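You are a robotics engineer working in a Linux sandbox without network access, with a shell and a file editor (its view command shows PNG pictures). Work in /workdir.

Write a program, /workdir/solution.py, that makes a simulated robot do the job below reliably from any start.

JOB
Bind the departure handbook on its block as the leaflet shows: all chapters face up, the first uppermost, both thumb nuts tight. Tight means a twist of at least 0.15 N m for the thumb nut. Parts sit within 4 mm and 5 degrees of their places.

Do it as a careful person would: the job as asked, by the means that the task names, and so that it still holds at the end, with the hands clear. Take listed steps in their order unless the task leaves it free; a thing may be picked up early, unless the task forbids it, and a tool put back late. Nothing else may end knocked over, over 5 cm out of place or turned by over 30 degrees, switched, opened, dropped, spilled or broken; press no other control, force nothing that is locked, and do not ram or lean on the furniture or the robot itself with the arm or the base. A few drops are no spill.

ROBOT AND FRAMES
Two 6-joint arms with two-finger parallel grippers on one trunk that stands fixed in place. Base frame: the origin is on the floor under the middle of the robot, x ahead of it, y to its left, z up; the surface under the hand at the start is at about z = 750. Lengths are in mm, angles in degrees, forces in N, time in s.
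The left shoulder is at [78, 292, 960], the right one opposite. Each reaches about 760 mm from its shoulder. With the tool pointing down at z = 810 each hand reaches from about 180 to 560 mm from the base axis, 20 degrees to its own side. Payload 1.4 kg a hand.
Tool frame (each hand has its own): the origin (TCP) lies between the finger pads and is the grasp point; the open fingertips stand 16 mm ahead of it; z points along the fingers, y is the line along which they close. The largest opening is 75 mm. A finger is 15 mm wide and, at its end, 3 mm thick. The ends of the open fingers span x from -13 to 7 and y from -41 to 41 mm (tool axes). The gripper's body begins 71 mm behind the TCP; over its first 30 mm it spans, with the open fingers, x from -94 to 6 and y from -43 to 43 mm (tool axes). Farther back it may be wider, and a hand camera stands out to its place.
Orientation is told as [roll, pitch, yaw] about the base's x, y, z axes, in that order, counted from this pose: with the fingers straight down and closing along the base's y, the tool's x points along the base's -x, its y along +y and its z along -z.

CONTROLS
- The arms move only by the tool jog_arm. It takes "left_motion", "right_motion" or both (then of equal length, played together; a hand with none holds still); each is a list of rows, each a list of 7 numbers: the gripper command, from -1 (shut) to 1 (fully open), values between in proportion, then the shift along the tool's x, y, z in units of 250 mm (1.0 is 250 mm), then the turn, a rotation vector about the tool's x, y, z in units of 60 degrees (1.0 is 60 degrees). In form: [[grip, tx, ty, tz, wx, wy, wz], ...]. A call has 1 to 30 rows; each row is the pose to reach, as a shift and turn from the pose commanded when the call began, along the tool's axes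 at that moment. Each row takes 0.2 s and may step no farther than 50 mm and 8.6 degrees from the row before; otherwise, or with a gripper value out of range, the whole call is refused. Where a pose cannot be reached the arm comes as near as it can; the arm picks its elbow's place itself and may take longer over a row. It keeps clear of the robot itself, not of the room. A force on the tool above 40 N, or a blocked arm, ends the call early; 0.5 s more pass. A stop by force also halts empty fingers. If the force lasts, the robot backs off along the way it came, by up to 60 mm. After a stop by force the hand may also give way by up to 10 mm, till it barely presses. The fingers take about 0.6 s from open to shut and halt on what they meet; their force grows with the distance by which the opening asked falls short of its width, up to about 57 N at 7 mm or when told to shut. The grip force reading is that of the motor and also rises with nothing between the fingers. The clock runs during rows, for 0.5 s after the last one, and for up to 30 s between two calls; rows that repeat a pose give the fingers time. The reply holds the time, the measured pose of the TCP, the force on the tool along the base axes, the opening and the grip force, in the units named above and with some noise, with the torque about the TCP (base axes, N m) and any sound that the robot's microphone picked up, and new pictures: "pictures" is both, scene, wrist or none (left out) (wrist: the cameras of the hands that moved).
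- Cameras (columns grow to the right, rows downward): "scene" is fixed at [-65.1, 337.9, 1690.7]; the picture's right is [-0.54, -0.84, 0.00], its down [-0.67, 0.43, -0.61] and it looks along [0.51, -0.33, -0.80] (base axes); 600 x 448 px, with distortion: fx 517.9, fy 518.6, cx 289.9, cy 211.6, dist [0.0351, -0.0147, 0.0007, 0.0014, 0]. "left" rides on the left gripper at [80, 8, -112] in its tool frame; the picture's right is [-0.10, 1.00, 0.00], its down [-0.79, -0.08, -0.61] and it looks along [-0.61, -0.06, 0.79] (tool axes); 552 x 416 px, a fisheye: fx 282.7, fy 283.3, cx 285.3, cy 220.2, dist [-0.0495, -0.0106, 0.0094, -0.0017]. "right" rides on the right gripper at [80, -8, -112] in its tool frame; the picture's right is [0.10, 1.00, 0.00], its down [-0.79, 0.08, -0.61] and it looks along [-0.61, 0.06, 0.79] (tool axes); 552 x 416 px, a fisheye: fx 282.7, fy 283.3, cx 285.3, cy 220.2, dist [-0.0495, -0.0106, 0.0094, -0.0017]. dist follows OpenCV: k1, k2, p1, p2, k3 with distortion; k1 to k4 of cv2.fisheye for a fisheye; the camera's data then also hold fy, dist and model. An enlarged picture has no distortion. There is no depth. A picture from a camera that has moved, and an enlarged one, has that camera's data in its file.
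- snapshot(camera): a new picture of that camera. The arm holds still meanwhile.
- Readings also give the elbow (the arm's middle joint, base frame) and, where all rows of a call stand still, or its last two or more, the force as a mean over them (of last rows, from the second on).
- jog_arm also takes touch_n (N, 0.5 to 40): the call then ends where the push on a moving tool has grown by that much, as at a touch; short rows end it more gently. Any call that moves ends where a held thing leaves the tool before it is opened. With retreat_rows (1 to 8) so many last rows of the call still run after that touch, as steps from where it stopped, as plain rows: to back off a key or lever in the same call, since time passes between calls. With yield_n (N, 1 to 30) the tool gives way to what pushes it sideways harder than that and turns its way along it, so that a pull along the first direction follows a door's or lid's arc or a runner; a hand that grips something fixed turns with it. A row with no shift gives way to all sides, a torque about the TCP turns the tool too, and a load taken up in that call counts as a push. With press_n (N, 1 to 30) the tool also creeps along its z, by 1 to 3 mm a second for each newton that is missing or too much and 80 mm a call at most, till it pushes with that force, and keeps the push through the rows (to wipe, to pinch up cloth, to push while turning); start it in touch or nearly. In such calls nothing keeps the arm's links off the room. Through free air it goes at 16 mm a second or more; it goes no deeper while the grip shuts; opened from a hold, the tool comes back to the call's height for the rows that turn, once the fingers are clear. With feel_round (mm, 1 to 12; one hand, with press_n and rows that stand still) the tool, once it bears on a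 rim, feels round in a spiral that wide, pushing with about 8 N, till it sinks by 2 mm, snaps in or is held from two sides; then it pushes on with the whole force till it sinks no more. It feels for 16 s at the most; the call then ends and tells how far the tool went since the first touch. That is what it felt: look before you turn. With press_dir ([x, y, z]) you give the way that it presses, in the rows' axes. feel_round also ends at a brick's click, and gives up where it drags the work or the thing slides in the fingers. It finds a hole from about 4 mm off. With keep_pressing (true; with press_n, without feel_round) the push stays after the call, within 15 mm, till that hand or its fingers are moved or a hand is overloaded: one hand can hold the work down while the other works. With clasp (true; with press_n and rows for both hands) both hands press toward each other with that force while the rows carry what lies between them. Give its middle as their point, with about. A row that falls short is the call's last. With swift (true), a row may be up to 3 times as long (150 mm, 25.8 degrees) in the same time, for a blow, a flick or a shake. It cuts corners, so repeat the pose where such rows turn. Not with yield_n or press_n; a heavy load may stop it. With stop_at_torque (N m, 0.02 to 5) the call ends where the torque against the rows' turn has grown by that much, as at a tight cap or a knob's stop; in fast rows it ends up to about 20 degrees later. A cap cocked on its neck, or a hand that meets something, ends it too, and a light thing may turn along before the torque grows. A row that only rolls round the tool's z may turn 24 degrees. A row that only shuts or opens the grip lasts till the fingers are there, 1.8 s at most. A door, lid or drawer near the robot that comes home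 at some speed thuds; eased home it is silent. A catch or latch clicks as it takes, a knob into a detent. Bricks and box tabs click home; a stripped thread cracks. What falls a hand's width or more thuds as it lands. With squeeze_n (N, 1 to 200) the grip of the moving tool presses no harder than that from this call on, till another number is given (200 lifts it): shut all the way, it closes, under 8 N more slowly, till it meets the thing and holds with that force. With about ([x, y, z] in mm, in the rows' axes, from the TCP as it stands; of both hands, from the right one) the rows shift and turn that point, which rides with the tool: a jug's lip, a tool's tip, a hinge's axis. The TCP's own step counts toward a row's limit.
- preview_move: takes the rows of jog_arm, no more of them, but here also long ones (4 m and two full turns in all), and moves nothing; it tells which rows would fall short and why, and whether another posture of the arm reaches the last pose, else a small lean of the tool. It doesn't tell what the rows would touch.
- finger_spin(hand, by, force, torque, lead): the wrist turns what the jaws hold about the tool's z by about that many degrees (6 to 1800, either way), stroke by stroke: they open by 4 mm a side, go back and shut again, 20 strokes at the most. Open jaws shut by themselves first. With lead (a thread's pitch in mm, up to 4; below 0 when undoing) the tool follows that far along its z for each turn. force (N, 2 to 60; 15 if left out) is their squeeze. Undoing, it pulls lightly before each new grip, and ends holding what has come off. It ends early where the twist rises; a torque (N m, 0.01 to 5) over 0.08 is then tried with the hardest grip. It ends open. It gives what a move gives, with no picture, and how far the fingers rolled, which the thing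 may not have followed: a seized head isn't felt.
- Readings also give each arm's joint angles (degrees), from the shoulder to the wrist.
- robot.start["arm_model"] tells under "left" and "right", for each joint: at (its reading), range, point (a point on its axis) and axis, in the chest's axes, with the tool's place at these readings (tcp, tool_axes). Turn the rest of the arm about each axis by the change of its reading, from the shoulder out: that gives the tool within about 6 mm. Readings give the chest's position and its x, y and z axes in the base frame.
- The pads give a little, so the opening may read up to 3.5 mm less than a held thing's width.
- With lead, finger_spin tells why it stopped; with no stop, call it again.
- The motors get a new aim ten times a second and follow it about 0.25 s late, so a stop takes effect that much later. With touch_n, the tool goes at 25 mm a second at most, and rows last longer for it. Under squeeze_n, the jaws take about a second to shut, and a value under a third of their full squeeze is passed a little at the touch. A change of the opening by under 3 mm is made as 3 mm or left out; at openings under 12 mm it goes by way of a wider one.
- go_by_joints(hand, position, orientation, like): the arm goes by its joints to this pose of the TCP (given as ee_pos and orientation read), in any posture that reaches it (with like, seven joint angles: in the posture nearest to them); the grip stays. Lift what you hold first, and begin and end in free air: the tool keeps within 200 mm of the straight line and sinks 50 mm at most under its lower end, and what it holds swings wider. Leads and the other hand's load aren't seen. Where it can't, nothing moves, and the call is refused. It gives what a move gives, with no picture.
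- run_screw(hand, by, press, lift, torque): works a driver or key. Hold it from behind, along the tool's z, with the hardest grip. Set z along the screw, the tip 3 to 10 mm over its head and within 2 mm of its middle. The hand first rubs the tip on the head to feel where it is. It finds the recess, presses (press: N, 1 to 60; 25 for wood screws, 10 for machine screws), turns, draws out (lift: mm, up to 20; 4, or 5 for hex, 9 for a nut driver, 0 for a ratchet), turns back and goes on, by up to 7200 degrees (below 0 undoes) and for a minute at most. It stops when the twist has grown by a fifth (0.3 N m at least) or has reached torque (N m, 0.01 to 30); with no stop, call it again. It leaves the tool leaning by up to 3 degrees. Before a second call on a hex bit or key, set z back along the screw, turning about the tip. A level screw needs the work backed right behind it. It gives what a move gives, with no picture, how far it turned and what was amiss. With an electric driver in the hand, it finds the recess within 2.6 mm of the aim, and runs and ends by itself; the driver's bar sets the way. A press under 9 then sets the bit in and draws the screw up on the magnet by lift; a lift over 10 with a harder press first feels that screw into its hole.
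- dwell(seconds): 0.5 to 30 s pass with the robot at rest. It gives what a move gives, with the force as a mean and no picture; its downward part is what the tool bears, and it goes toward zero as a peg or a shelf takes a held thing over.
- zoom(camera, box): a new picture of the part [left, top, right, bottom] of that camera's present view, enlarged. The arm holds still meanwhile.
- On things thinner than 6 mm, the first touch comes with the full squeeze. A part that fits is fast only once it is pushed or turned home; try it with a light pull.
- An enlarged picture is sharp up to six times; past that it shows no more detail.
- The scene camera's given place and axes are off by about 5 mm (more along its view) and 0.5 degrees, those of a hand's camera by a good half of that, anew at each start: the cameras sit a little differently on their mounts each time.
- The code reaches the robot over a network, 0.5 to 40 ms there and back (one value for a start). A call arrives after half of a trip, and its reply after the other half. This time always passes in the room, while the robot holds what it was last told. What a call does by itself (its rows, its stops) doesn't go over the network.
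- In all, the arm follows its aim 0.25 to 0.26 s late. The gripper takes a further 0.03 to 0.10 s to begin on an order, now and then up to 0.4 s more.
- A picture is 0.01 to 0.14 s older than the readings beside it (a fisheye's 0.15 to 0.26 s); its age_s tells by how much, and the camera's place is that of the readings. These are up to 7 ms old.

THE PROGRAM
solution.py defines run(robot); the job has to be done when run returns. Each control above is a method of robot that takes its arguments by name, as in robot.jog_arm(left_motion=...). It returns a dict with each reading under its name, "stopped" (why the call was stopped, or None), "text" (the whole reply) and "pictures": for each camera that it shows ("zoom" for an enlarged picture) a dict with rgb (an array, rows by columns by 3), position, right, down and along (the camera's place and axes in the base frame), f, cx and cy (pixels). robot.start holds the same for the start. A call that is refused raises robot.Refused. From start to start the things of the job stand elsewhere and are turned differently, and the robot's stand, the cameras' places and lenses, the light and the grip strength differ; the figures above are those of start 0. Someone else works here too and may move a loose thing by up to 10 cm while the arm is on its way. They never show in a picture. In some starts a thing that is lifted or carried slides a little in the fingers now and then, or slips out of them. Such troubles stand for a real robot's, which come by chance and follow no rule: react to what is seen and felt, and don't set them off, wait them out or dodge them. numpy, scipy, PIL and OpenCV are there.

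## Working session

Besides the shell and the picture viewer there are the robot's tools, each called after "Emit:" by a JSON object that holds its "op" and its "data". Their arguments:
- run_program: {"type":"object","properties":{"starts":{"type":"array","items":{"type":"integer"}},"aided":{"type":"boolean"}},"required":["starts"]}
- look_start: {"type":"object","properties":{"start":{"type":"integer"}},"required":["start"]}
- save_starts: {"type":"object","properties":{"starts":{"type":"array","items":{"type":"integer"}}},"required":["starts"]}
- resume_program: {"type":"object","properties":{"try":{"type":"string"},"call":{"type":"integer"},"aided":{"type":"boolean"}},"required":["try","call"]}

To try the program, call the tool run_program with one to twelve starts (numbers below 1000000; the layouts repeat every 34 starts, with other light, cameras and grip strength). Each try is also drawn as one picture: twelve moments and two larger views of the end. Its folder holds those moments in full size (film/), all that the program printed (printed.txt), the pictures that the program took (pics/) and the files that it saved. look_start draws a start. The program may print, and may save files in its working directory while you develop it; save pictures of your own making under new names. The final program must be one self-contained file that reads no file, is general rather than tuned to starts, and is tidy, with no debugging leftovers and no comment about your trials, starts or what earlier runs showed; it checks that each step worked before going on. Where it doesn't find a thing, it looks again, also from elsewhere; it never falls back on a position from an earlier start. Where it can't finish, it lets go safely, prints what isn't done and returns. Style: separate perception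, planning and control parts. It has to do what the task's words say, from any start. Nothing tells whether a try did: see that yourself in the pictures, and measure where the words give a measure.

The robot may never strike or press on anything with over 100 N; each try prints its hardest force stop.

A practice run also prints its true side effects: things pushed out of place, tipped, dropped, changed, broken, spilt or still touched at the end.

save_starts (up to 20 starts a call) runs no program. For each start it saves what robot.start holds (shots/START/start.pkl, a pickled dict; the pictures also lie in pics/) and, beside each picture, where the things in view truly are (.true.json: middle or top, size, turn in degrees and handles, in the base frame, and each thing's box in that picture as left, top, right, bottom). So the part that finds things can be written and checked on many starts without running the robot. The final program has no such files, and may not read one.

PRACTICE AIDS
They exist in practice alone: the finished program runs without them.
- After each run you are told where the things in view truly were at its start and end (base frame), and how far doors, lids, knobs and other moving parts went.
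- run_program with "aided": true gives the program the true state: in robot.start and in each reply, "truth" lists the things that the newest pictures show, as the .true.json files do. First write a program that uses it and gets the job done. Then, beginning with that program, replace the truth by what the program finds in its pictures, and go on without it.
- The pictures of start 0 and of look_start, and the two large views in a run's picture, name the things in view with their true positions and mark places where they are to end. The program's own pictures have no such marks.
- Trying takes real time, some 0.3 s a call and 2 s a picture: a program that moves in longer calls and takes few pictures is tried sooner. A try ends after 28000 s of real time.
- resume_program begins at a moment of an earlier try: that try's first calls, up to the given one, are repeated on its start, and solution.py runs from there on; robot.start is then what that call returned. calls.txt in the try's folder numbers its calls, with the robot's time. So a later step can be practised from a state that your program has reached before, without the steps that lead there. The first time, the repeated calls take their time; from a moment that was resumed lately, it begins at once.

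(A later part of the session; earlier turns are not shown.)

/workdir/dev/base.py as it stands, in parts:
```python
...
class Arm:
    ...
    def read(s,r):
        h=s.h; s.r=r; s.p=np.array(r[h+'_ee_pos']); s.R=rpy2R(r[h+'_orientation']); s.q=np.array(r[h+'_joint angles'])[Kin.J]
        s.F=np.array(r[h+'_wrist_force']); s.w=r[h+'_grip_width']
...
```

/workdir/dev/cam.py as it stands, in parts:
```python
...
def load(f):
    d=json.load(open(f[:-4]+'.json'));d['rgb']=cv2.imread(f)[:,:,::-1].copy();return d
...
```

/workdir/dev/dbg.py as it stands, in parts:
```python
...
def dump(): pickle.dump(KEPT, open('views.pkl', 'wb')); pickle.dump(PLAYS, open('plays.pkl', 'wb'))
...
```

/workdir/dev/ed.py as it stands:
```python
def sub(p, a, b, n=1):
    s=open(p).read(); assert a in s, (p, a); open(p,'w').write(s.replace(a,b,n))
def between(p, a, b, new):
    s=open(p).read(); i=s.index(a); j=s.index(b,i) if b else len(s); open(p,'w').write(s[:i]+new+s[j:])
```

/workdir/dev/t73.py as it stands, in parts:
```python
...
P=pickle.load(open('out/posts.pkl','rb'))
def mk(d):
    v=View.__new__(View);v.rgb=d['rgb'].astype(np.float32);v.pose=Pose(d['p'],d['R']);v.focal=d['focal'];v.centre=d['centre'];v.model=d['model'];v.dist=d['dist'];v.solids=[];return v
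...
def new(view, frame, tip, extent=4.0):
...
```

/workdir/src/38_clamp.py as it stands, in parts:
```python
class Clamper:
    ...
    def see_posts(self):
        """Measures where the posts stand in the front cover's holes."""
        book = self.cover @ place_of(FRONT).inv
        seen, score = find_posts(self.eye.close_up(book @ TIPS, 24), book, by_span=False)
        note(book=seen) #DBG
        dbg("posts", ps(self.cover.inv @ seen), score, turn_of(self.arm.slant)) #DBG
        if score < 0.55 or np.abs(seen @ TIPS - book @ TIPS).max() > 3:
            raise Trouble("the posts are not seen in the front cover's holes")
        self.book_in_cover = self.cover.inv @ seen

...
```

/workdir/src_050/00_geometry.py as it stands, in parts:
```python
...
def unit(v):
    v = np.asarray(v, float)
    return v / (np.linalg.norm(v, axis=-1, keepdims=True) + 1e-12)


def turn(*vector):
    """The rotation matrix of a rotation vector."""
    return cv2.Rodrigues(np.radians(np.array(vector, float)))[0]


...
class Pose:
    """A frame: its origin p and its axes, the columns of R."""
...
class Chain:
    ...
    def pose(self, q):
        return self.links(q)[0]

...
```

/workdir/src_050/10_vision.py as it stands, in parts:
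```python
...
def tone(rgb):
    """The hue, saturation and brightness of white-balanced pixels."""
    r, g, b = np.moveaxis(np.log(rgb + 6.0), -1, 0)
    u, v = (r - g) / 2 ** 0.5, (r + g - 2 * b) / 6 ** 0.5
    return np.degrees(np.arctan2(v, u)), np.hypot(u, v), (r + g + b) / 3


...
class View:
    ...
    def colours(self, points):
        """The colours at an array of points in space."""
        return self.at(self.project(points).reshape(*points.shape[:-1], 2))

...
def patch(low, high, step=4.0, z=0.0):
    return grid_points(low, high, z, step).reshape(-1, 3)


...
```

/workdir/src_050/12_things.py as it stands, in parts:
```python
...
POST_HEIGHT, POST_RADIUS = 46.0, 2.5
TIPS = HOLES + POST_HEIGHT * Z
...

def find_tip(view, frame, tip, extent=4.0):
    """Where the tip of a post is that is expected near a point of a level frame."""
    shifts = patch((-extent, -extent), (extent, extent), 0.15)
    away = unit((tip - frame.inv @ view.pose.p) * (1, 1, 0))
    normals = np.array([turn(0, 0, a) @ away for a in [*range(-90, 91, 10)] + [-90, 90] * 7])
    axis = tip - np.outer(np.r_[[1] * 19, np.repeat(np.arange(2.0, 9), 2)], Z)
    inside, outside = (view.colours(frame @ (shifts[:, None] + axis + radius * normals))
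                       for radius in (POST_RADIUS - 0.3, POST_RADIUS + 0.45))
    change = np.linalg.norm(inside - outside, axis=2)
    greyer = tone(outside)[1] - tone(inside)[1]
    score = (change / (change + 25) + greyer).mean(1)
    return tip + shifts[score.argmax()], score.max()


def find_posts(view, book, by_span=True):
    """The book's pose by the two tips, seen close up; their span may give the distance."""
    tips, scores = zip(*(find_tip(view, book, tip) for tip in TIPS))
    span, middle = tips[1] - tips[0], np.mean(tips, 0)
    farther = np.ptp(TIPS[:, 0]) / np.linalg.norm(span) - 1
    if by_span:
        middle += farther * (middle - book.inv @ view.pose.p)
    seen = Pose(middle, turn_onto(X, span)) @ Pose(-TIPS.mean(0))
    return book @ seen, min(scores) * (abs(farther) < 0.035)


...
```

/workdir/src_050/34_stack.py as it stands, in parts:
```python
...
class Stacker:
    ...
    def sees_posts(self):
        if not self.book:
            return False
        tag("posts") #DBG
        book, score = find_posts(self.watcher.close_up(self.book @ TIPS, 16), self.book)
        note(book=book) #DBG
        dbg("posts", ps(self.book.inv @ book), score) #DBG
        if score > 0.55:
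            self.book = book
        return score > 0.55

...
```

```bash
cd /workdir; cat > dev/t74.py <<'E'
src=open('dev/t73.py').read()
exec(src[:src.index('R=[]')])
part=int(sys.argv[1])
VAR=[(0,9),(0.6,9),(1,9)]
rng=np.random.default_rng(0)
R=[];N=[];C=[]
for name,S0 in list(P.items())[part::2]:
    S=[d for d in S0 if d['tag']!='arrive']
    B=[Pose(*d['notes']['book']) for d in S]
    T=np.array([b@TIPS for b in B[-8:-1]]);k=np.linalg.norm(T-np.median(T,0),axis=2).sum(1).argmin();ref=B[-8+k]
    for i,d in enumerate(S):
        if np.linalg.norm(d['p']-S[-2]['p'])>8: continue
        v=mk(d);row=[];neg=[]
        off=Pose(turn(0,0,rng.uniform(0,360))@X*rng.uniform(8,14))
        for W,G in VAR:
            (a,sa),(b,sb)=(new(v,ref,t+(0,3,0)) for t in TIPS)
            row.append([*(a-TIPS[0])[:2],*(b-TIPS[1])[:2],sa,sb])
            if i%2==0 or i<4:
                find_tip=new;neg.append(find_posts(v,ref@off)[1])
        R.append((name,i,np.array(row)))
        if neg:N.append(neg+list(off.p[:2]))
    for d in S0:
        if d['tag']=='arrive':
            v=mk(d);row=[];b0=Pose(*d['notes']['book'])
            for W,G in VAR:
                (a,sa),(b,sb)=(new(v,b0,t) for t in TIPS)
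                row.append([*(a-TIPS[0])[:2],*(b-TIPS[1])[:2],sa,sb])
            C.append(row)
pickle.dump((R,N,C),open(f'out/t74_{part}.pkl','wb'))
E
cat > dev/t75.py <<'E'
import pickle,numpy as np
np.set_printoptions(precision=2,suppress=True,linewidth=200)
R,N,C=[],[],[]
for p in (0,1):
    a,b,c=pickle.load(open(f'out/t74_{p}.pkl','rb'));R+=a;N+=b;C+=c
A=np.array([r[2] for r in R]);N=np.array(N);C=np.array(C)
for k in range(A.shape[1]):
    d=np.linalg.norm(A[:,k,:2]-A[:,k,2:4],axis=1)
    print(k,'n',len(d),'pct',np.percentile(d,[50,90,99,100]),'>0.6',(d>.6).sum(),'>1',(d>1).sum(),'mean',A[:,k,:4].mean(0),'score',np.percentile(A[:,k,4:].min(1),[0,1,50]))
    print('   ',[(R[i][0],R[i][1],float(round(d[i],1))) for i in np.argsort(-d)[:6]])
    print('    neg',np.percentile(N[:,k],[50,80,90,95,99,100]), 'sideways/up only',np.percentile(N[N[:,-1]<3,k],[50,90,99,100]))
    print('    cover',C[:,k,:4].mean(0),C[:,k,:4].std(0),np.percentile(C[:,k,4:].min(1),[0,5,50]))
E
export OMP_NUM_THREADS=1; (python3 dev/t74.py 0; python3 dev/t74.py 1); python3 dev/t75.py
```

```text
0 n 1061 pct [0.21 0.47 0.96 2.79] >0.6 72 >1 8 mean [0.14 0.22 0.07 0.15] score [0.72 0.77 1.15]
    [('050_start210', 6, 2.8), ('050_start210', 5, 2.8), ('046_start133', 4, 1.2), ('050_start210', 2, 1.1), ('050_start222', 4, 1.1), ('050_start222', 6, 1.1)]
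    neg [0.11 0.26 0.33 0.4  0.52 0.64] sideways/up only [0.1  0.32 0.52 0.57]
    cover [-0.26 -0.    0.49  0.08] [0.72 0.66 0.52 0.76] [0.35 1.03 1.18]
1 n 1061 pct [0.15 0.34 0.61 0.76] >0.6 14 >1 0 mean [0.1  0.12 0.11 0.11] score [0.52 0.58 0.99]
    [('040_start103', 1, 0.8), ('040_start129', 7, 0.7), ('049_start177', 0, 0.7), ('050_start237', 4, 0.7), ('046_start133', 5, 0.6), ('046_start157', 1, 0.6)]
    neg [0.   0.08 0.14 0.2  0.28 0.48] sideways/up only [0.02 0.15 0.28 0.34]
    cover [-0.32 -0.    0.65  0.01] [0.61 0.79 0.51 0.77] [0.09 0.77 1.02]
2 n 1061 pct [0.15 0.34 0.6  0.76] >0.6 11 >1 0 mean [0.08 0.1  0.13 0.09] score [0.38 0.44 0.88]
    [('040_start103', 0, 0.8), ('040_start103', 1, 0.8), ('040_start129', 7, 0.7), ('046_start133', 5, 0.6), ('040_start70', 3, 0.6), ('049_start171', 16, 0.6)]
    neg [-0.    0.02  0.05  0.08  0.16  0.4 ] sideways/up only [0.   0.05 0.14 0.2 ]
    cover [-0.32 -0.03  0.71 -0.03] [0.61 0.76 0.49 0.76] [-0.04  0.59  0.91]
```

```bash
cd /workdir; cat >> dev/t75.py <<'E'
D=C[:,1,:4]-C[:,0,:4];print(np.sort(np.abs(D).max(1))[-8:], C[np.abs(D).max(1).argsort()[-4:]][:,:2])
E
python3 dev/t75.py | tail -12; python3 - <<'E'
exec(open('dev/ed.py').read())
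between('src/12_things.py','def find_tip(','def find_posts(','''def find_tip(view, frame, tip, extent=4.0):
    """Where the tip of a post is that is expected near a point of a level frame.

    Just outside its outline, the colour is unlike the post's and like that of the sheet beside it.
    """
    shifts = patch((-extent, -extent), (extent, extent), 0.15)
    away = unit((tip - frame.inv @ view.pose.p) * (1, 1, 0))
    normals = np.array([turn(0, 0, a) @ away for a in [*range(-90, 91, 10)] + [-90, 90] * 7])
    axis = tip - np.outer(np.r_[[1] * 19, np.repeat(np.arange(2.0, 9), 2)], Z)
    outline, aside = axis + POST_RADIUS * normals, np.where(normals[:, :1] > 0, 5, -5) * X
    inside, outside, beside = (view.colours(frame @ (shifts[:, None] + outline + way))
                               for way in (-0.3 * normals, 0.45 * normals, 0.45 * normals + aside))
    change, uneven = (np.linalg.norm(outside - other, axis=2) for other in (inside, beside))
    greyer = tone(outside)[1] - tone(inside)[1]
    score = (change / (change + 25) - 0.6 * uneven / (uneven + 25) + greyer).mean(1)
    return tip + shifts[score.argmax()], score.max()


''')
sub('src/34_stack.py','score > 0.55','score > 0.4',2)
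sub('src/38_clamp.py','if score < 0.55 or','if score < 0.4 or')
E
grep -n "score > 0.4\|score < 0.4" src/*.py; ./build.sh; cp -r src src_053; rm out/posts.pkl
```

```text
    cover [-0.32 -0.03  0.71 -0.03] [0.61 0.76 0.49 0.76] [-0.04  0.59  0.91]
[0.3  0.3  0.3  0.3  0.3  0.3  0.9  6.45] [[[-0.25 -0.1   0.2   0.05  1.22  1.19]
  [-0.25 -0.1   0.5  -0.1   1.05  1.06]]

 [[-0.25 -0.1   0.2   0.05  1.17  1.17]
  [-0.25 -0.1   0.5  -0.1   1.02  1.05]]

 [[ 1.25 -2.05  1.4  -0.55  1.1   1.  ]
  [ 2.15 -2.95  1.4  -0.55  0.85  0.72]]

 [[ 3.95  0.2  -0.55  3.95  0.35  1.15]
  [-2.5   2.75 -0.55  3.95  0.09  0.95]]]
src/34_stack.py:89:        if score > 0.4:
src/34_stack.py:91:        return score > 0.4
src/38_clamp.py:41:        if score < 0.4 or np.abs(seen @ TIPS - book @ TIPS).max() > 3:
2158 solution.py
```

Emit:
{"op": "run_program", "data": {"starts": [240,241,245,246,248,253,256,259,262,266,270,271]}}

```text
start 240: the program ran to its end; ended at 1178 s after 698 calls; force stops 0; side effects: none; picture: runs/053_start240/film.png
truly, at the start (base frame, mm): daily life chapter middle [374.0, -243.0, 835.0], turned 132.0 degrees; enrolment chapter middle [374.0, -123.0, 835.0], turned 121.0 degrees; insurance chapter middle [374.0, -303.0, 835.0], turned 106.0 degrees; bank chapter middle [374.0, -183.0, 835.0], turned 90.0 degrees; housing chapter middle [374.0, -93.0, 835.0], turned 73.0 degrees; flight chapter middle [374.0, -273.0, 835.0], turned 59.0 degrees; visa chapter middle [374.0, -153.0, 835.0], turned 48.0 degrees; front cover middle [374.0, -213.0, 830.0], turned 90.0 degrees; clamping strip middle [444.0, 408.0, 772.0], turned -100.0 degrees; thumb nut middle [308.0, 403.0, 757.0], turned -158.0 degrees; thumb nut middle [442.0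, 341.0, 757.0], turned -45.0 degrees; back cover middle [408.0, 219.0, 835.0], turned -90.0 degrees; binding block middle [408.0, 220.0, 782.0], turned -90.0 degrees; chapter sorter middle [374.0, -199.0, 778.0], turned -90.0 degrees; fastener board middle [448.0, 432.0, 760.0], turned -100.0 degrees
truly, at the end (base frame, mm): daily life chapter middle [406.0, 214.0, 815.0], turned -92.0 degrees; enrolment chapter middle [407.0, 214.0, 819.0], turned -91.0 degrees; insurance chapter middle [407.0, 214.0, 823.0], turned -91.0 degrees; bank chapter middle [406.0, 214.0, 827.0], turned -92.0 degrees; housing chapter middle [407.0, 214.0, 831.0], turned -91.0 degrees; flight chapter middle [406.0, 214.0, 835.0], turned -92.0 degrees; visa chapter middle [406.0, 214.0, 839.0], turned -92.0 degrees; front cover middle [406.0, 219.0, 842.0], turned -92.0 degrees; clamping strip middle [410.0, 281.0, 846.0], turned -91.0 degrees; thumb nut middle [449.0, 281.0, 855.0], turned 165.0 degrees; thumb nut middle [369.0, 282.0, 855.0], turned -124.0 degrees; back cover middle [409.0, 219.0, 835.0], turned -91.0 degrees; binding block middle [408.0, 220.0, 782.0], turned -90.0 degrees; chapter sorter middle [374.0, -199.0, 778.0], turned -90.0 degrees; fastener board middle [448.0, 432.0, 760.0], turned -100.0 degrees
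The handbook is bound.

start 241: the program ran to its end; ended at 1157 s after 674 calls; force stops 0; side effects: none; picture: runs/053_start241/film.png
truly, at the start (base frame, mm): daily life chapter middle [397.0, -349.0, 835.0], turned 122.0 degrees; enrolment chapter middle [418.0, -230.0, 835.0], turned 111.0 degrees; insurance chapter middle [386.0, -408.0, 835.0], turned 97.0 degrees; bank chapter middle [407.0, -290.0, 835.0], turned 80.0 degrees; housing chapter middle [423.0, -201.0, 835.0], turned 63.0 degrees; flight chapter middle [392.0, -378.0, 835.0], turned 49.0 degrees; visa chapter middle [412.0, -260.0, 835.0], turned 38.0 degrees; front cover middle [402.0, -319.0, 830.0], turned 80.0 degrees; clamping strip middle [429.0, 274.0, 772.0], turned -95.0 degrees; thumb nut middle [352.0, 379.0, 757.0], turned -149.0 degrees; thumb nut middle [497.0, 376.0, 757.0], turned -158.0 degrees; back cover middle [408.0, 119.0, 835.0], turned -90.0 degrees; binding block middle [408.0, 120.0, 782.0], turned -90.0 degrees; chapter sorter middle [405.0, -305.0, 778.0], turned -100.0 degrees; fastener board middle [431.0, 299.0, 760.0], turned -95.0 degrees
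truly, at the end (base frame, mm): daily life chapter middle [407.0, 114.0, 815.0], turned -91.0 degrees; enrolment chapter middle [406.0, 114.0, 819.0], turned -91.0 degrees; insurance chapter middle [407.0, 114.0, 823.0], turned -91.0 degrees; bank chapter middle [407.0, 114.0, 827.0], turned -91.0 degrees; housing chapter middle [407.0, 114.0, 831.0], turned -91.0 degrees; flight chapter middle [407.0, 114.0, 835.0], turned -91.0 degrees; visa chapter middle [407.0, 114.0, 839.0], turned -90.0 degrees; front cover middle [407.0, 118.0, 842.0], turned -90.0 degrees; clamping strip middle [409.0, 182.0, 846.0], turned -91.0 degrees; thumb nut middle [449.0, 181.0, 855.0], turned 94.0 degrees; thumb nut middle [369.0, 181.0, 855.0], turned 131.0 degrees; back cover middle [408.0, 119.0, 835.0], turned -90.0 degrees; binding block middle [408.0, 120.0, 782.0], turned -90.0 degrees; chapter sorter middle [405.0, -305.0, 778.0], turned -100.0 degrees; fastener board middle [431.0, 299.0, 760.0], turned -95.0 degrees
Could not screw on the near thumb nut at try 1: the thumb nut is not where it was seen
The handbook is bound.

start 245: the program ran to its end; ended at 1265 s after 762 calls; force stops 0; side effects: none; picture: runs/053_start245/film.png
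truly, at the start (base frame, mm): daily life chapter middle [392.0, -296.0, 835.0], turned 130.0 degrees; enrolment chapter middle [396.0, -176.0, 835.0], turned 119.0 degrees; insurance chapter middle [391.0, -355.0, 835.0], turned 105.0 degrees; bank chapter middle [394.0, -236.0, 835.0], turned 88.0 degrees; housing chapter middle [396.0, -146.0, 835.0], turned 72.0 degrees; flight chapter middle [392.0, -326.0, 835.0], turned 58.0 degrees; visa chapter middle [395.0, -206.0, 835.0], turned 47.0 degrees; front cover middle [393.0, -266.0, 830.0], turned 88.0 degrees; clamping strip middle [442.0, 316.0, 772.0], turned -100.0 degrees; thumb nut middle [371.0, 429.0, 757.0], turned 98.0 degrees; thumb nut middle [461.0, 428.0, 757.0], turned -19.0 degrees; back cover middle [408.0, 169.0, 835.0], turned -90.0 degrees; binding block middle [408.0, 170.0, 782.0], turned -90.0 degrees; chapter sorter middle [394.0, -251.0, 778.0], turned -92.0 degrees; fastener board middle [446.0, 340.0, 760.0], turned -100.0 degrees
truly, at the end (base frame, mm): daily life chapter middle [407.0, 163.0, 815.0], turned -91.0 degrees; enrolment chapter middle [407.0, 164.0, 819.0], turned -91.0 degrees; insurance chapter middle [407.0, 164.0, 823.0], turned -91.0 degrees; bank chapter middle [407.0, 164.0, 827.0], turned -91.0 degrees; housing chapter middle [407.0, 164.0, 831.0], turned -91.0 degrees; flight chapter middle [407.0, 164.0, 835.0], turned -91.0 degrees; visa chapter middle [407.0, 164.0, 839.0], turned -91.0 degrees; front cover middle [406.0, 169.0, 842.0], turned -92.0 degrees; clamping strip middle [409.0, 231.0, 846.0], turned -91.0 degrees; thumb nut middle [449.0, 231.0, 855.0], turned -42.0 degrees; thumb nut middle [369.0, 231.0, 855.0], turned -91.0 degrees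; back cover middle [408.0, 169.0, 835.0], turned -91.0 degrees; binding block middle [408.0, 170.0, 782.0], turned -90.0 degrees; chapter sorter middle [394.0, -251.0, 778.0], turned -92.0 degrees; fastener board middle [446.0, 340.0, 760.0], turned -100.0 degrees
The handbook is bound.

start 246: the program ran to its end; ended at 1284 s after 741 calls; force stops 0; side effects: none; picture: runs/053_start246/film.png
truly, at the start (base frame, mm): daily life chapter middle [442.0, -396.0, 835.0], turned 124.0 degrees; enrolment chapter middle [458.0, -277.0, 835.0], turned 113.0 degrees; insurance chapter middle [434.0, -455.0, 835.0], turned 99.0 degrees; bank chapter middle [450.0, -336.0, 835.0], turned 82.0 degrees; housing chapter middle [462.0, -247.0, 835.0], turned 66.0 degrees; flight chapter middle [438.0, -425.0, 835.0], turned 51.0 degrees; visa chapter middle [454.0, -306.0, 835.0], turned 40.0 degrees; front cover middle [446.0, -366.0, 830.0], turned 82.0 degrees; clamping strip middle [442.0, 200.0, 772.0], turned -91.0 degrees; thumb nut middle [508.0, 329.0, 757.0], turned 68.0 degrees; thumb nut middle [398.0, 266.0, 765.0], turned 72.0 degrees; fastener board middle [443.0, 225.0, 760.0], turned -91.0 degrees; back cover middle [458.0, 69.0, 835.0], turned -90.0 degrees; binding block middle [458.0, 70.0, 782.0], turned -90.0 degrees; chapter sorter middle [448.0, -351.0, 778.0], turned -98.0 degrees
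truly, at the end (base frame, mm): daily life chapter middle [456.0, 64.0, 815.0], turned -91.0 degrees; enrolment chapter middle [456.0, 64.0, 819.0], turned -91.0 degrees; insurance chapter middle [456.0, 64.0, 823.0], turned -91.0 degrees; bank chapter middle [456.0, 64.0, 827.0], turned -91.0 degrees; housing chapter middle [456.0, 64.0, 831.0], turned -91.0 degrees; flight chapter middle [456.0, 64.0, 835.0], turned -91.0 degrees; visa chapter middle [457.0, 64.0, 839.0], turned -91.0 degrees; front cover middle [456.0, 69.0, 842.0], turned -91.0 degrees; clamping strip middle [459.0, 131.0, 846.0], turned -91.0 degrees; thumb nut middle [418.0, 131.0, 855.0], turned -88.0 degrees; thumb nut middle [498.0, 131.0, 855.0], turned -9.0 degrees; back cover middle [458.0, 69.0, 835.0], turned -90.0 degrees; chapter sorter middle [448.0, -351.0, 778.0], turned -98.0 degrees; binding block middle [458.0, 70.0, 782.0], turned -90.0 degrees; fastener board middle [443.0, 225.0, 760.0], turned -91.0 degrees
The handbook is bound.

start 248: the program ran to its end; ended at 1214 s after 723 calls; force stops 0; side effects: none; picture: runs/053_start248/film.png
truly, at the start (base frame, mm): daily life chapter middle [445.0, -386.0, 835.0], turned 122.0 degrees; enrolment chapter middle [465.0, -268.0, 835.0], turned 111.0 degrees; insurance chapter middle [435.0, -445.0, 835.0], turned 97.0 degrees; bank chapter middle [455.0, -327.0, 835.0], turned 80.0 degrees; housing chapter middle [470.0, -238.0, 835.0], turned 64.0 degrees; flight chapter middle [440.0, -416.0, 835.0], turned 50.0 degrees; visa chapter middle [460.0, -297.0, 835.0], turned 39.0 degrees; front cover middle [450.0, -356.0, 830.0], turned 80.0 degrees; clamping strip middle [460.0, 245.0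, 772.0], turned -96.0 degrees; thumb nut middle [546.0, 297.0, 765.0], turned 21.0 degrees; thumb nut middle [403.0, 330.0, 765.0], turned -24.0 degrees; fastener board middle [463.0, 269.0, 760.0], turned -96.0 degrees; back cover middle [458.0, 69.0, 835.0], turned -90.0 degrees; binding block middle [458.0, 70.0, 782.0], turned -90.0 degrees; chapter sorter middle [452.0, -342.0, 778.0], turned -100.0 degrees
truly, at the end (base frame, mm): daily life chapter middle [456.0, 64.0, 815.0], turned -91.0 degrees; enrolment chapter middle [456.0, 64.0, 819.0], turned -91.0 degrees; insurance chapter middle [456.0, 64.0, 823.0], turned -91.0 degrees; bank chapter middle [457.0, 64.0, 827.0], turned -90.0 degrees; housing chapter middle [456.0, 64.0, 831.0], turned -91.0 degrees; flight chapter middle [456.0, 64.0, 835.0], turned -91.0 degrees; visa chapter middle [456.0, 64.0, 839.0], turned -91.0 degrees; front cover middle [456.0, 69.0, 842.0], turned -91.0 degrees; clamping strip middle [458.0, 132.0, 846.0], turned -90.0 degrees; thumb nut middle [498.0, 131.0, 855.0], turned -134.0 degrees; thumb nut middle [418.0, 131.0, 855.0], turned -107.0 degrees; back cover middle [457.0, 69.0, 835.0], turned -90.0 degrees; binding block middle [458.0, 70.0, 782.0], turned -90.0 degrees; chapter sorter middle [452.0, -342.0, 778.0], turned -100.0 degrees; fastener board middle [463.0, 269.0, 760.0], turned -96.0 degrees
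The handbook is bound.

start 253: the program ran to its end; ended at 1207 s after 723 calls; force stops 0; side effects: none; picture: runs/053_start253/film.png
truly, at the start (base frame, mm): daily life chapter middle [406.0, -395.0, 835.0], turned 119.0 degrees; enrolment chapter middle [432.0, -278.0, 835.0], turned 108.0 degrees; insurance chapter middle [393.0, -454.0, 835.0], turned 94.0 degrees; bank chapter middle [419.0, -337.0, 835.0], turned 77.0 degrees; housing chapter middle [439.0, -249.0, 835.0], turned 61.0 degrees; flight chapter middle [399.0, -425.0, 835.0], turned 47.0 degrees; visa chapter middle [426.0, -308.0, 835.0], turned 36.0 degrees; front cover middle [413.0, -366.0, 830.0], turned 77.0 degrees; clamping strip middle [416.0, 261.0, 772.0], turned -102.0 degrees; thumb nut middle [434.0, 191.0, 757.0], turned -62.0 degrees; thumb nut middle [504.0, 284.0, 765.0], turned -170.0 degrees; fastener board middle [421.0, 286.0, 760.0], turned -102.0 degrees; back cover middle [408.0, 69.0, 835.0], turned -90.0 degrees; binding block middle [408.0, 70.0, 782.0], turned -90.0 degrees; chapter sorter middle [416.0, -352.0, 778.0], turned -103.0 degrees
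truly, at the end (base frame, mm): daily life chapter middle [406.0, 63.0, 815.0], turned -91.0 degrees; enrolment chapter middle [406.0, 64.0, 819.0], turned -91.0 degrees; insurance chapter middle [406.0, 64.0, 823.0], turned -91.0 degrees; bank chapter middle [406.0, 63.0, 827.0], turned -91.0 degrees; housing chapter middle [406.0, 63.0, 831.0], turned -91.0 degrees; flight chapter middle [406.0, 64.0, 835.0], turned -91.0 degrees; visa chapter middle [406.0, 64.0, 839.0], turned -91.0 degrees; front cover middle [406.0, 69.0, 842.0], turned -91.0 degrees; clamping strip middle [409.0, 131.0, 846.0], turned -90.0 degrees; thumb nut middle [368.0, 131.0, 855.0], turned -172.0 degrees; thumb nut middle [448.0, 131.0, 855.0], turned 66.0 degrees; back cover middle [408.0, 69.0, 835.0], turned -90.0 degrees; binding block middle [408.0, 70.0, 782.0], turned -90.0 degrees; chapter sorter middle [416.0, -352.0, 778.0], turned -103.0 degrees; fastener board middle [421.0, 286.0, 760.0], turned -102.0 degrees
Could not put on the flight chapter at try 1: the right arm was stopped: stopped in row 6 (right hand): the held thing left the tool; the commanded pose is now the measured one
The handbook is bound.

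start 256: the program ran to its end; ended at 1437 s after 833 calls; force stops 0; side effects: none; picture: runs/053_start256/film.png
truly, at the start (base frame, mm): daily life chapter middle [490.0, -295.0, 835.0], turned 120.0 degrees; enrolment chapter middle [514.0, -177.0, 835.0], turned 109.0 degrees; insurance chapter middle [478.0, -354.0, 835.0], turned 95.0 degrees; bank chapter middle [502.0, -236.0, 835.0], turned 79.0 degrees; housing chapter middle [520.0, -148.0, 835.0], turned 62.0 degrees; flight chapter middle [484.0, -324.0, 835.0], turned 48.0 degrees; visa chapter middle [508.0, -207.0, 835.0], turned 37.0 degrees; front cover middle [496.0, -265.0, 830.0], turned 79.0 degrees; clamping strip middle [572.0, 355.0, 772.0], turned -62.0 degrees; thumb nut middle [453.0, 350.0, 762.0], turned -50.0 degrees; thumb nut middle [605.0, 416.0, 765.0], turned 24.0 degrees; back cover middle [508.0, 169.0, 835.0], turned -90.0 degrees; binding block middle [508.0, 170.0, 782.0], turned -90.0 degrees; chapter sorter middle [499.0, -251.0, 778.0], turned -101.0 degrees
truly, at the end (base frame, mm): daily life chapter middle [506.0, 164.0, 815.0], turned -91.0 degrees; enrolment chapter middle [506.0, 164.0, 819.0], turned -91.0 degrees; insurance chapter middle [506.0, 164.0, 823.0], turned -91.0 degrees; bank chapter middle [506.0, 164.0, 827.0], turned -91.0 degrees; housing chapter middle [506.0, 164.0, 831.0], turned -91.0 degrees; flight chapter middle [506.0, 164.0, 835.0], turned -91.0 degrees; visa chapter middle [507.0, 164.0, 839.0], turned -90.0 degrees; front cover middle [507.0, 168.0, 842.0], turned -91.0 degrees; clamping strip middle [508.0, 231.0, 846.0], turned -90.0 degrees; thumb nut middle [469.0, 231.0, 855.0], turned -85.0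 degrees; thumb nut middle [549.0, 231.0, 855.0], turned -155.0 degrees; back cover middle [508.0, 169.0, 835.0], turned -90.0 degrees; binding block middle [508.0, 170.0, 782.0], turned -90.0 degrees; chapter sorter middle [499.0, -251.0, 778.0], turned -101.0 degrees; fastener board middle [561.0, 377.0, 760.0], turned -62.0 degrees
The handbook is bound.

start 259: the program ran to its end; ended at 1490 s after 876 calls; force stops 0; side effects: none; picture: runs/053_start259/film.png
truly, at the start (base frame, mm): daily life chapter middle [482.0, -243.0, 835.0], turned 125.0 degrees; enrolment chapter middle [496.0, -124.0, 835.0], turned 114.0 degrees; insurance chapter middle [475.0, -302.0, 835.0], turned 100.0 degrees; bank chapter middle [489.0, -183.0, 835.0], turned 83.0 degrees; housing chapter middle [499.0, -94.0, 835.0], turned 67.0 degrees; flight chapter middle [478.0, -273.0, 835.0], turned 53.0 degrees; visa chapter middle [492.0, -153.0, 835.0], turned 42.0 degrees; front cover middle [485.0, -213.0, 830.0], turned 83.0 degrees; clamping strip middle [548.0, 373.0, 772.0], turned -89.0 degrees; thumb nut middle [448.0, 426.0, 765.0], turned -140.0 degrees; thumb nut middle [620.0, 468.0, 757.0], turned -60.0 degrees; back cover middle [508.0, 219.0, 835.0], turned -90.0 degrees; binding block middle [508.0, 220.0, 782.0], turned -90.0 degrees; chapter sorter middle [487.0, -198.0, 778.0], turned -97.0 degrees; fastener board middle [548.0, 398.0, 760.0], turned -89.0 degrees
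truly, at the end (base frame, mm): daily life chapter middle [507.0, 214.0, 815.0], turned -91.0 degrees; enrolment chapter middle [506.0, 214.0, 819.0], turned -91.0 degrees; insurance chapter middle [506.0, 214.0, 823.0], turned -91.0 degrees; bank chapter middle [506.0, 214.0, 827.0], turned -91.0 degrees; housing chapter middle [506.0, 214.0, 831.0], turned -91.0 degrees; flight chapter middle [506.0, 214.0, 835.0], turned -91.0 degrees; visa chapter middle [506.0, 214.0, 839.0], turned -91.0 degrees; front cover middle [506.0, 219.0, 842.0], turned -92.0 degrees; clamping strip middle [508.0, 281.0, 845.0], turned -91.0 degrees; thumb nut middle [548.0, 281.0, 855.0], turned -133.0 degrees; thumb nut middle [468.0, 281.0, 855.0], turned 2.0 degrees; back cover middle [508.0, 219.0, 835.0], turned -91.0 degrees; binding block middle [508.0, 220.0, 782.0], turned -90.0 degrees; chapter sorter middle [487.0, -198.0, 778.0], turned -97.0 degrees; fastener board middle [548.0, 398.0, 760.0], turned -89.0 degrees
Could not put on the daily life chapter at try 1: the right arm was stopped: stopped in row 6 (right hand): the held thing left the tool; the commanded pose is now the measured one
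Could not put on the bank chapter at try 1: the right arm was stopped: stopped in row 6 (right hand): the held thing left the tool; the commanded pose is now the measured one
The handbook is bound.

start 262: the program ran to its end; ended at 1374 s after 829 calls; force stops 0; side effects: none; picture: runs/053_start262/film.png
truly, at the start (base frame, mm): daily life chapter middle [471.0, -344.0, 835.0], turned 125.0 degrees; enrolment chapter middle [485.0, -225.0, 835.0], turned 114.0 degrees; insurance chapter middle [464.0, -403.0, 835.0], turned 100.0 degrees; bank chapter middle [478.0, -284.0, 835.0], turned 83.0 degrees; housing chapter middle [489.0, -195.0, 835.0], turned 66.0 degrees; flight chapter middle [467.0, -374.0, 835.0], turned 52.0 degrees; visa chapter middle [482.0, -254.0, 835.0], turned 41.0 degrees; front cover middle [474.0, -314.0, 830.0], turned 83.0 degrees; clamping strip middle [481.0, 319.0, 772.0], turned -87.0 degrees; thumb nut middle [438.0, 244.0, 757.0], turned 152.0 degrees; thumb nut middle [385.0, 366.0, 765.0], turned -124.0 degrees; back cover middle [458.0, 119.0, 835.0], turned -90.0 degrees; binding block middle [458.0, 120.0, 782.0], turned -90.0 degrees; chapter sorter middle [476.0, -300.0, 778.0], turned -97.0 degrees; fastener board middle [480.0, 344.0, 760.0], turned -87.0 degrees
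truly, at the end (base frame, mm): daily life chapter middle [457.0, 116.0, 815.0], turned -90.0 degrees; enrolment chapter middle [457.0, 116.0, 819.0], turned -90.0 degrees; insurance chapter middle [457.0, 116.0, 823.0], turned -90.0 degrees; bank chapter middle [458.0, 116.0, 827.0], turned -90.0 degrees; housing chapter middle [457.0, 116.0, 831.0], turned -90.0 degrees; flight chapter middle [457.0, 116.0, 835.0], turned -90.0 degrees; visa chapter middle [458.0, 117.0, 839.0], turned -90.0 degrees; front cover middle [457.0, 121.0, 842.0], turned -90.0 degrees; clamping strip middle [458.0, 183.0, 846.0], turned -89.0 degrees; thumb nut middle [418.0, 183.0, 855.0], turned 45.0 degrees; thumb nut middle [498.0, 184.0, 855.0], turned 125.0 degrees; back cover middle [459.0, 121.0, 835.0], turned -89.0 degrees; binding block middle [459.0, 122.0, 782.0], turned -89.0 degrees; chapter sorter middle [476.0, -300.0, 778.0], turned -97.0 degrees; fastener board middle [480.0, 344.0, 760.0], turned -87.0 degrees
Could not put on the daily life chapter at try 1: the right arm was stopped: stopped in row 7 (right hand): the held thing left the tool; the commanded pose is now the measured one
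The handbook is bound.

start 266: the program ran to its end; ended at 1182 s after 682 calls; force stops 0; side effects: none; picture: runs/053_start266/film.png
truly, at the start (base frame, mm): daily life chapter middle [401.0, -339.0, 835.0], turned 135.0 degrees; enrolment chapter middle [395.0, -219.0, 835.0], turned 124.0 degrees; insurance chapter middle [404.0, -399.0, 835.0], turned 109.0 degrees; bank chapter middle [398.0, -279.0, 835.0], turned 93.0 degrees; housing chapter middle [393.0, -189.0, 835.0], turned 76.0 degrees; flight chapter middle [402.0, -369.0, 835.0], turned 62.0 degrees; visa chapter middle [396.0, -249.0, 835.0], turned 51.0 degrees; front cover middle [399.0, -309.0, 830.0], turned 93.0 degrees; clamping strip middle [389.0, 293.0, 772.0], turned -100.0 degrees; thumb nut middle [493.0, 323.0, 765.0], turned 100.0 degrees; thumb nut middle [349.0, 349.0, 765.0], turned -168.0 degrees; back cover middle [408.0, 119.0, 835.0], turned -90.0 degrees; binding block middle [408.0, 120.0, 782.0], turned -90.0 degrees; chapter sorter middle [399.0, -294.0, 778.0], turned -87.0 degrees; fastener board middle [394.0, 318.0, 760.0], turned -100.0 degrees
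truly, at the end (base frame, mm): daily life chapter middle [406.0, 114.0, 815.0], turned -91.0 degrees; enrolment chapter middle [406.0, 114.0, 819.0], turned -91.0 degrees; insurance chapter middle [406.0, 114.0, 823.0], turned -91.0 degrees; bank chapter middle [406.0, 114.0, 827.0], turned -91.0 degrees; housing chapter middle [407.0, 114.0, 831.0], turned -91.0 degrees; flight chapter middle [407.0, 114.0, 835.0], turned -91.0 degrees; visa chapter middle [406.0, 114.0, 839.0], turned -91.0 degrees; front cover middle [406.0, 119.0, 842.0], turned -91.0 degrees; clamping strip middle [409.0, 181.0, 846.0], turned -91.0 degrees; thumb nut middle [448.0, 181.0, 855.0], turned 13.0 degrees; thumb nut middle [368.0, 181.0, 855.0], turned 116.0 degrees; back cover middle [408.0, 119.0, 835.0], turned -90.0 degrees; binding block middle [408.0, 120.0, 782.0], turned -90.0 degrees; chapter sorter middle [399.0, -294.0, 778.0], turned -87.0 degrees; fastener board middle [394.0, 318.0, 760.0], turned -100.0 degrees
The handbook is bound.

start 270: the program ran to its end; ended at 1332 s after 762 calls; force stops 0; side effects: none; picture: runs/053_start270/film.png
truly, at the start (base frame, mm): daily life chapter middle [429.0, -289.0, 835.0], turned 131.0 degrees; enrolment chapter middle [431.0, -169.0, 835.0], turned 120.0 degrees; insurance chapter middle [428.0, -348.0, 835.0], turned 106.0 degrees; bank chapter middle [430.0, -229.0, 835.0], turned 89.0 degrees; housing chapter middle [432.0, -139.0, 835.0], turned 72.0 degrees; flight chapter middle [429.0, -319.0, 835.0], turned 58.0 degrees; visa chapter middle [431.0, -199.0, 835.0], turned 47.0 degrees; front cover middle [430.0, -259.0, 830.0], turned 89.0 degrees; clamping strip middle [491.0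, 361.0, 772.0], turned -123.0 degrees; thumb nut middle [387.0, 385.0, 762.0], turned -32.0 degrees; thumb nut middle [563.0, 419.0, 762.0], turned -108.0 degrees; back cover middle [458.0, 169.0, 835.0], turned -90.0 degrees; binding block middle [458.0, 170.0, 782.0], turned -90.0 degrees; chapter sorter middle [430.0, -244.0, 778.0], turned -91.0 degrees
truly, at the end (base frame, mm): daily life chapter middle [457.0, 164.0, 815.0], turned -91.0 degrees; enrolment chapter middle [456.0, 163.0, 819.0], turned -91.0 degrees; insurance chapter middle [457.0, 164.0, 823.0], turned -91.0 degrees; bank chapter middle [457.0, 164.0, 827.0], turned -91.0 degrees; housing chapter middle [456.0, 164.0, 831.0], turned -91.0 degrees; flight chapter middle [457.0, 164.0, 835.0], turned -91.0 degrees; visa chapter middle [456.0, 164.0, 839.0], turned -91.0 degrees; front cover middle [456.0, 169.0, 842.0], turned -92.0 degrees; clamping strip middle [459.0, 231.0, 846.0], turned -91.0 degrees; thumb nut middle [499.0, 230.0, 855.0], turned -112.0 degrees; thumb nut middle [419.0, 231.0, 855.0], turned -164.0 degrees; back cover middle [458.0, 169.0, 835.0], turned -90.0 degrees; binding block middle [458.0, 170.0, 782.0], turned -90.0 degrees; chapter sorter middle [430.0, -244.0, 778.0], turned -91.0 degrees; fastener board middle [505.0, 382.0, 760.0], turned -122.0 degrees
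The handbook is bound.

start 271: the program ran to its end; ended at 1569 s after 977 calls; force stops 0; side effects: none; picture: runs/053_start271/film.png
truly, at the start (base frame, mm): daily life chapter middle [529.0, -338.0, 835.0], turned 142.0 degrees; enrolment chapter middle [509.0, -220.0, 835.0], turned 131.0 degrees; insurance chapter middle [540.0, -397.0, 835.0], turned 116.0 degrees; bank chapter middle [519.0, -279.0, 835.0], turned 100.0 degrees; housing chapter middle [504.0, -190.0, 835.0], turned 83.0 degrees; flight chapter middle [535.0, -368.0, 835.0], turned 69.0 degrees; visa chapter middle [514.0, -249.0, 835.0], turned 58.0 degrees; front cover middle [524.0, -308.0, 830.0], turned 100.0 degrees; clamping strip middle [549.0, 292.0, 772.0], turned -101.0 degrees; thumb nut middle [549.0, 332.0, 765.0], turned 7.0 degrees; thumb nut middle [623.0, 367.0, 762.0], turned -78.0 degrees; fastener board middle [554.0, 317.0, 760.0], turned -101.0 degrees; chapter sorter middle [522.0, -294.0, 778.0], turned -80.0 degrees; back cover middle [508.0, 119.0, 835.0], turned -90.0 degrees
truly, at the end (base frame, mm): daily life chapter middle [507.0, 113.0, 815.0], turned -91.0 degrees; enrolment chapter middle [506.0, 113.0, 819.0], turned -91.0 degrees; insurance chapter middle [507.0, 114.0, 823.0], turned -91.0 degrees; bank chapter middle [507.0, 114.0, 827.0], turned -91.0 degrees; housing chapter middle [506.0, 114.0, 831.0], turned -91.0 degrees; flight chapter middle [507.0, 114.0, 835.0], turned -90.0 degrees; visa chapter middle [506.0, 114.0, 839.0], turned -91.0 degrees; front cover middle [507.0, 118.0, 842.0], turned -90.0 degrees; clamping strip middle [509.0, 180.0, 846.0], turned -90.0 degrees; thumb nut middle [469.0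, 181.0, 855.0], turned -52.0 degrees; thumb nut middle [549.0, 180.0, 855.0], turned 153.0 degrees; back cover middle [508.0, 119.0, 835.0], turned -90.0 degrees; binding block middle [508.0, 120.0, 782.0], turned -90.0 degrees; chapter sorter middle [522.0, -294.0, 778.0], turned -80.0 degrees; fastener board middle [554.0, 317.0, 760.0], turned -101.0 degrees
Could not put on the clamping strip at try 1: it does not go onto the post
The handbook is bound.
```

```bash
cd /workdir; grep -A150 "===== put on the clamping" runs/053_start271/log.txt | grep -v "^trim\|align cover\|down cover" | cut -c1-130 | head -90; grep -B8 -A12 TROUBLE runs/053_start241/log.txt | cut -c1-170; grep "^posts\|=====\|TROUBLE" runs/053_start262/log.txt | cut -c1-90 | head -34
```

```text
===== put on the clamping strip 17.6 1172
board [553.9 314.5 756.6] [0.3 1.4 -14.8] 0.93
strip [547.4 290.6 770.6] [0.1 0.2 -14.7] 0.99
strip [551.9 290.8 770.6] [0.2 0.4 -14.5] 0.97
shut 17.1 [2.2 0.1 4.1] [0.2 0.2 -0.1]
arrive cover [499.3 115.6 843.2] [0.4 1.3 -4.1] 0.92
arrive cover [500.1 115.3 844. ] [-0. 0. -4.1] 0.92
posts [1.3 0.7 -29.5] [-0. -0. 0.4] 1.12 [-1.61 1.75 -0.01]
arrive cover [502.2 114.3 844. ] [-1.1 0.2 -4.5] 0.89
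held [-2.3 0.2 -6.4] [-0.1 -0.1 -0. ] 0.89
off [0.06 0.8 6.95 0.07 0.9 7.12] miss 1.65
off [-0.75 0.09 4.46 -0.75 0.11 4.29] miss 1.51
off [-0.98 0.35 1.85 -0.98 0.34 1.73] miss 1.36
off [2.03 -0.54 3.92 2.03 -0.39 4.91] miss 1.43
off [-1.97 0.77 -0.12 -1.97 0.73 -0.59] miss 2.09
off [3.1 -1.11 2.91 3.1 -0.77 3.83] miss 2.79
off [0.48 0.21 5.03 0.46 -0.02 5.53] miss 0.56
DOWN [0. 0. 0.] [-0.99 0.39 -1.59] [-7.2 1.8 3.8]
held [-2.6 0.2 -6.9] [-0.1 -0.4 -0.2] 1.0
off [0.97 -0.27 4.84 0.96 -0.32 5.5 ] miss 0.22
DOWN [0. 0. 0.] [-0.48 0.05 -3.46] [-10.7 3.3 1. ]
held [-2.4 0.2 -6.6] [-0.2 -0.4 -0.1] 0.98
off [-2.1 0.84 2.06 -2.12 0.55 1.41] miss 1.62
off [-1.97 1.07 2.11 -1.98 0.98 1.56] miss 1.68
off [-2.02 0.6 1.95 -2.03 0.42 1.39] miss 1.41
off [-0.72 0.16 3.14 -0.72 0.22 2.87] miss 0.38
DOWN [-1.2 0. 0. ] [-1.42 0.3 -0.36] [-4.8 2. 1.4]
held [-2.6 0.5 -6.8] [-0.2 -0.9 -0.2] 0.97
off [4.63 -1.63 6.56 4.62 -1.31 8.62] miss 2.41
off [2.8 -1.26 6. 2.77 -1.4 7.32] miss 0.98
off [-1.13 1.34 -0.03 -1.15 1.13 -0.19] miss 2.69
off [4.77 -0.7 6.98 4.74 -0.63 9.08] miss 2.12
off [2.68 -0.32 0.24 2.68 -0.26 0.76] miss 1.46
off [0.79 1.12 5.29 0.79 1.12 5.27] miss 2.08
off [3.71 -1.32 4.84 3.71 -1.29 5.78] miss 1.82
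off [1.88 0.32 2.7 1.88 0.35 3.01] miss 0.52
DOWN [1.2 0. 0. ] [0.48 0.33 -3.44] [-7.8 2.7 3. ]
held [-2.2 0.5 -6.5] [-0.2 -1. -0.2] 0.9
off [1.13 0.49 5.59 1.11 0.23 6.43] miss 0.64
DOWN [0. 1.2 0. ] [-0.21 0.99 -1.02] [-2.7 0.8 4.1]
held [-1.9 0.7 -6.7] [-0.1 -0.9 -0.2] 0.97
off [-2.53 0.49 1.35 -2.53 0.4 0.71] miss 3.32
off [0.57 -1. -0. 0.56 -1. -0.39] miss 0.67
off [-0.7 -0.79 -0.69 -0.7 -0.79 -1.59] miss 0.66
off [2.97 -2.88 8.1 2.96 -2.93 8.88] miss 1.78
off [1.6 -2.8 4.8 1.61 -2.7 4.82] miss 1.46
off [-1.03 -0.29 1.32 -1.02 -0.16 0.61] miss 1.63
off [1.23 -2.51 2.89 1.24 -2.39 2.71] miss 1.31
off [1.12 -1.36 2.43 1.13 -1.21 2.29] miss 0.67
DOWN [0. -1.2 0. ] [-0.06 -0.74 -3.22] [-2.8 1.6 3.4]
arrive cover [408.8 117.1 843.9] [-0.4 -0.2 0.5] 0.71
arrive cover [408.6 117.5 843.5] [0. -0. 0.5] 0.71
strip lies [0. 0.7 -0.3] [0. -0.3 -0.4] 0.91
===== screw on the near thumb nut 399.2 1208
board [430.4 297.4 756. ] [-0.3 0.1 -5.1] 0.97
spots [(array([495., 373., 761.]), 0.88), (array([351., 377., 761.]), 0.82), (array([539., 363., 761.]), 0.31), (array([539., 253., 761.]), 0.29)]
loose [495.27 374.73 756.67] 0.53 [np.float32(-0.2708348)] 0.96
spots [(array([475., 395., 757.]), 0.14), (array([501., 355., 757.]), 0.0), (array([475., 363., 757.]), -0.0), (array([499., 377., 757.]), -0.0)]
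TROUBLE the thumb nut is not where it was seen
board [431.8 298.3 756.6] [-0.2 -0.3 -5.2] 0.98
spots [(array([471., 437., 761.]), 0.87), (array([353., 377., 761.]), 0.82), (array([527., 361., 761.]), 0.31), (array([531., 251., 761.]), 0.3)]
loose [471.44 437.71 756.86] 0.34 [np.float32(-0.25215364)] 0.97
spots [(array([473., 438., 757.]), 0.92), (array([453., 428., 757.]), -0.07), (array([451., 458., 757.]), -0.09), (array([487., 456., 757.]), -0.12)]
nut [472.45 437.41 756.26] 0.26 1.0 yaw 46.51 lean 0.29 bore [np.float32(-0.15523922)] (np.float64(54.0), 53, 0, 70.0, 0, np.float64(0.0))
trim [1. -1.6 -1. -0.3 0.3 0. ] [0.15 0.13 -0. -0.12 -0.14 0.32] [0.23 0.31 -0.02 0.04 -0.05 0.53]
shut 23.7 [1. 1.5 1.1] [-0. -0.1 -0.4]
arrive cover [407.1 117.1 841.6] [-0. 0.5 0.1] 1.0
arrive cover [407.6 117. 841.9] [-0. 0. 0.1] 1.0
held [-2.6 -0.04 9.14] 0.83 [np.float32(-0.43984687)] 0.86
align cover [407.3 116.6 842.1] [-0.1 -0. 0.1] 1.0
off [0.59 0.93 3.9 ] miss 1.26
===== find the sorter and the book 1.5 3
posts [-0.1 0.3 0.4] [-0. 0. -0.2] 1.01
===== put on the daily life chapter 5.5 49
TROUBLE the right arm was stopped: stopped in row 7 (right hand): the held thing left the 
posts [0.1 -0.2 0. ] [0. 0. 0.] 1.02
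posts [0. -0. -0.4] [0. 0. 0.] 1.02
posts [-0.1 -0. 0.4] [0. 0. 0.] 1.02
posts [-0.4 -0.6 -0.4] [-0. 0. -0.1] 0.71
===== put on the enrolment chapter 78.9 243
posts [0. 0. -0.] [0. 0. 0.] 0.62
posts [-0.2 -0.2 -0.4] [0. -0. 0.2] 0.83
===== put on the insurance chapter 126.4 405
posts [-0.1 -0. 0.4] [-0. 0. -0.2] 0.84
posts [0. -0. 0.] [0. -0. 0.1] 0.97
===== put on the bank chapter 170.7 526
posts [-0.1 -0. 0.4] [0. 0. 0.] 0.97
posts [0.1 -0.1 -0.8] [0. -0. 0.1] 0.92
===== put on the housing chapter 222.0 687
posts [0.1 -0. 0.4] [0. 0. 0.] 0.93
posts [0. -0. 0.] [0. -0. 0.1] 1.23
===== put on the flight chapter 278.4 839
posts [-0.1 0.1 0.4] [0. 0. 0.] 1.25
posts [0. -0. -0.4] [0. 0. 0.] 1.2
===== put on the visa chapter 345.1 1025
posts [0. -0.1 0. ] [0. 0. 0.] 1.28
posts [-0.1 -0. 0. ] [-0. 0. -0.1] 1.31
===== put on the front cover 394.6 1163
posts [-0.1 0.1 0.4] [0. 0. 0.] 1.41
posts [0.1 -0. -0.4] [0. -0. 0.2] 0.87
===== take the right hand away 436.7 1278
===== put on the clamping strip 18.2 1284
posts [1.3 0.7 -29.5] [-0. -0. 0.4] 1.06 [0.04 -1.85 0.04]
===== screw on the near thumb nut 564.7 1751
===== screw on the far thumb nut 800.3 2730
```

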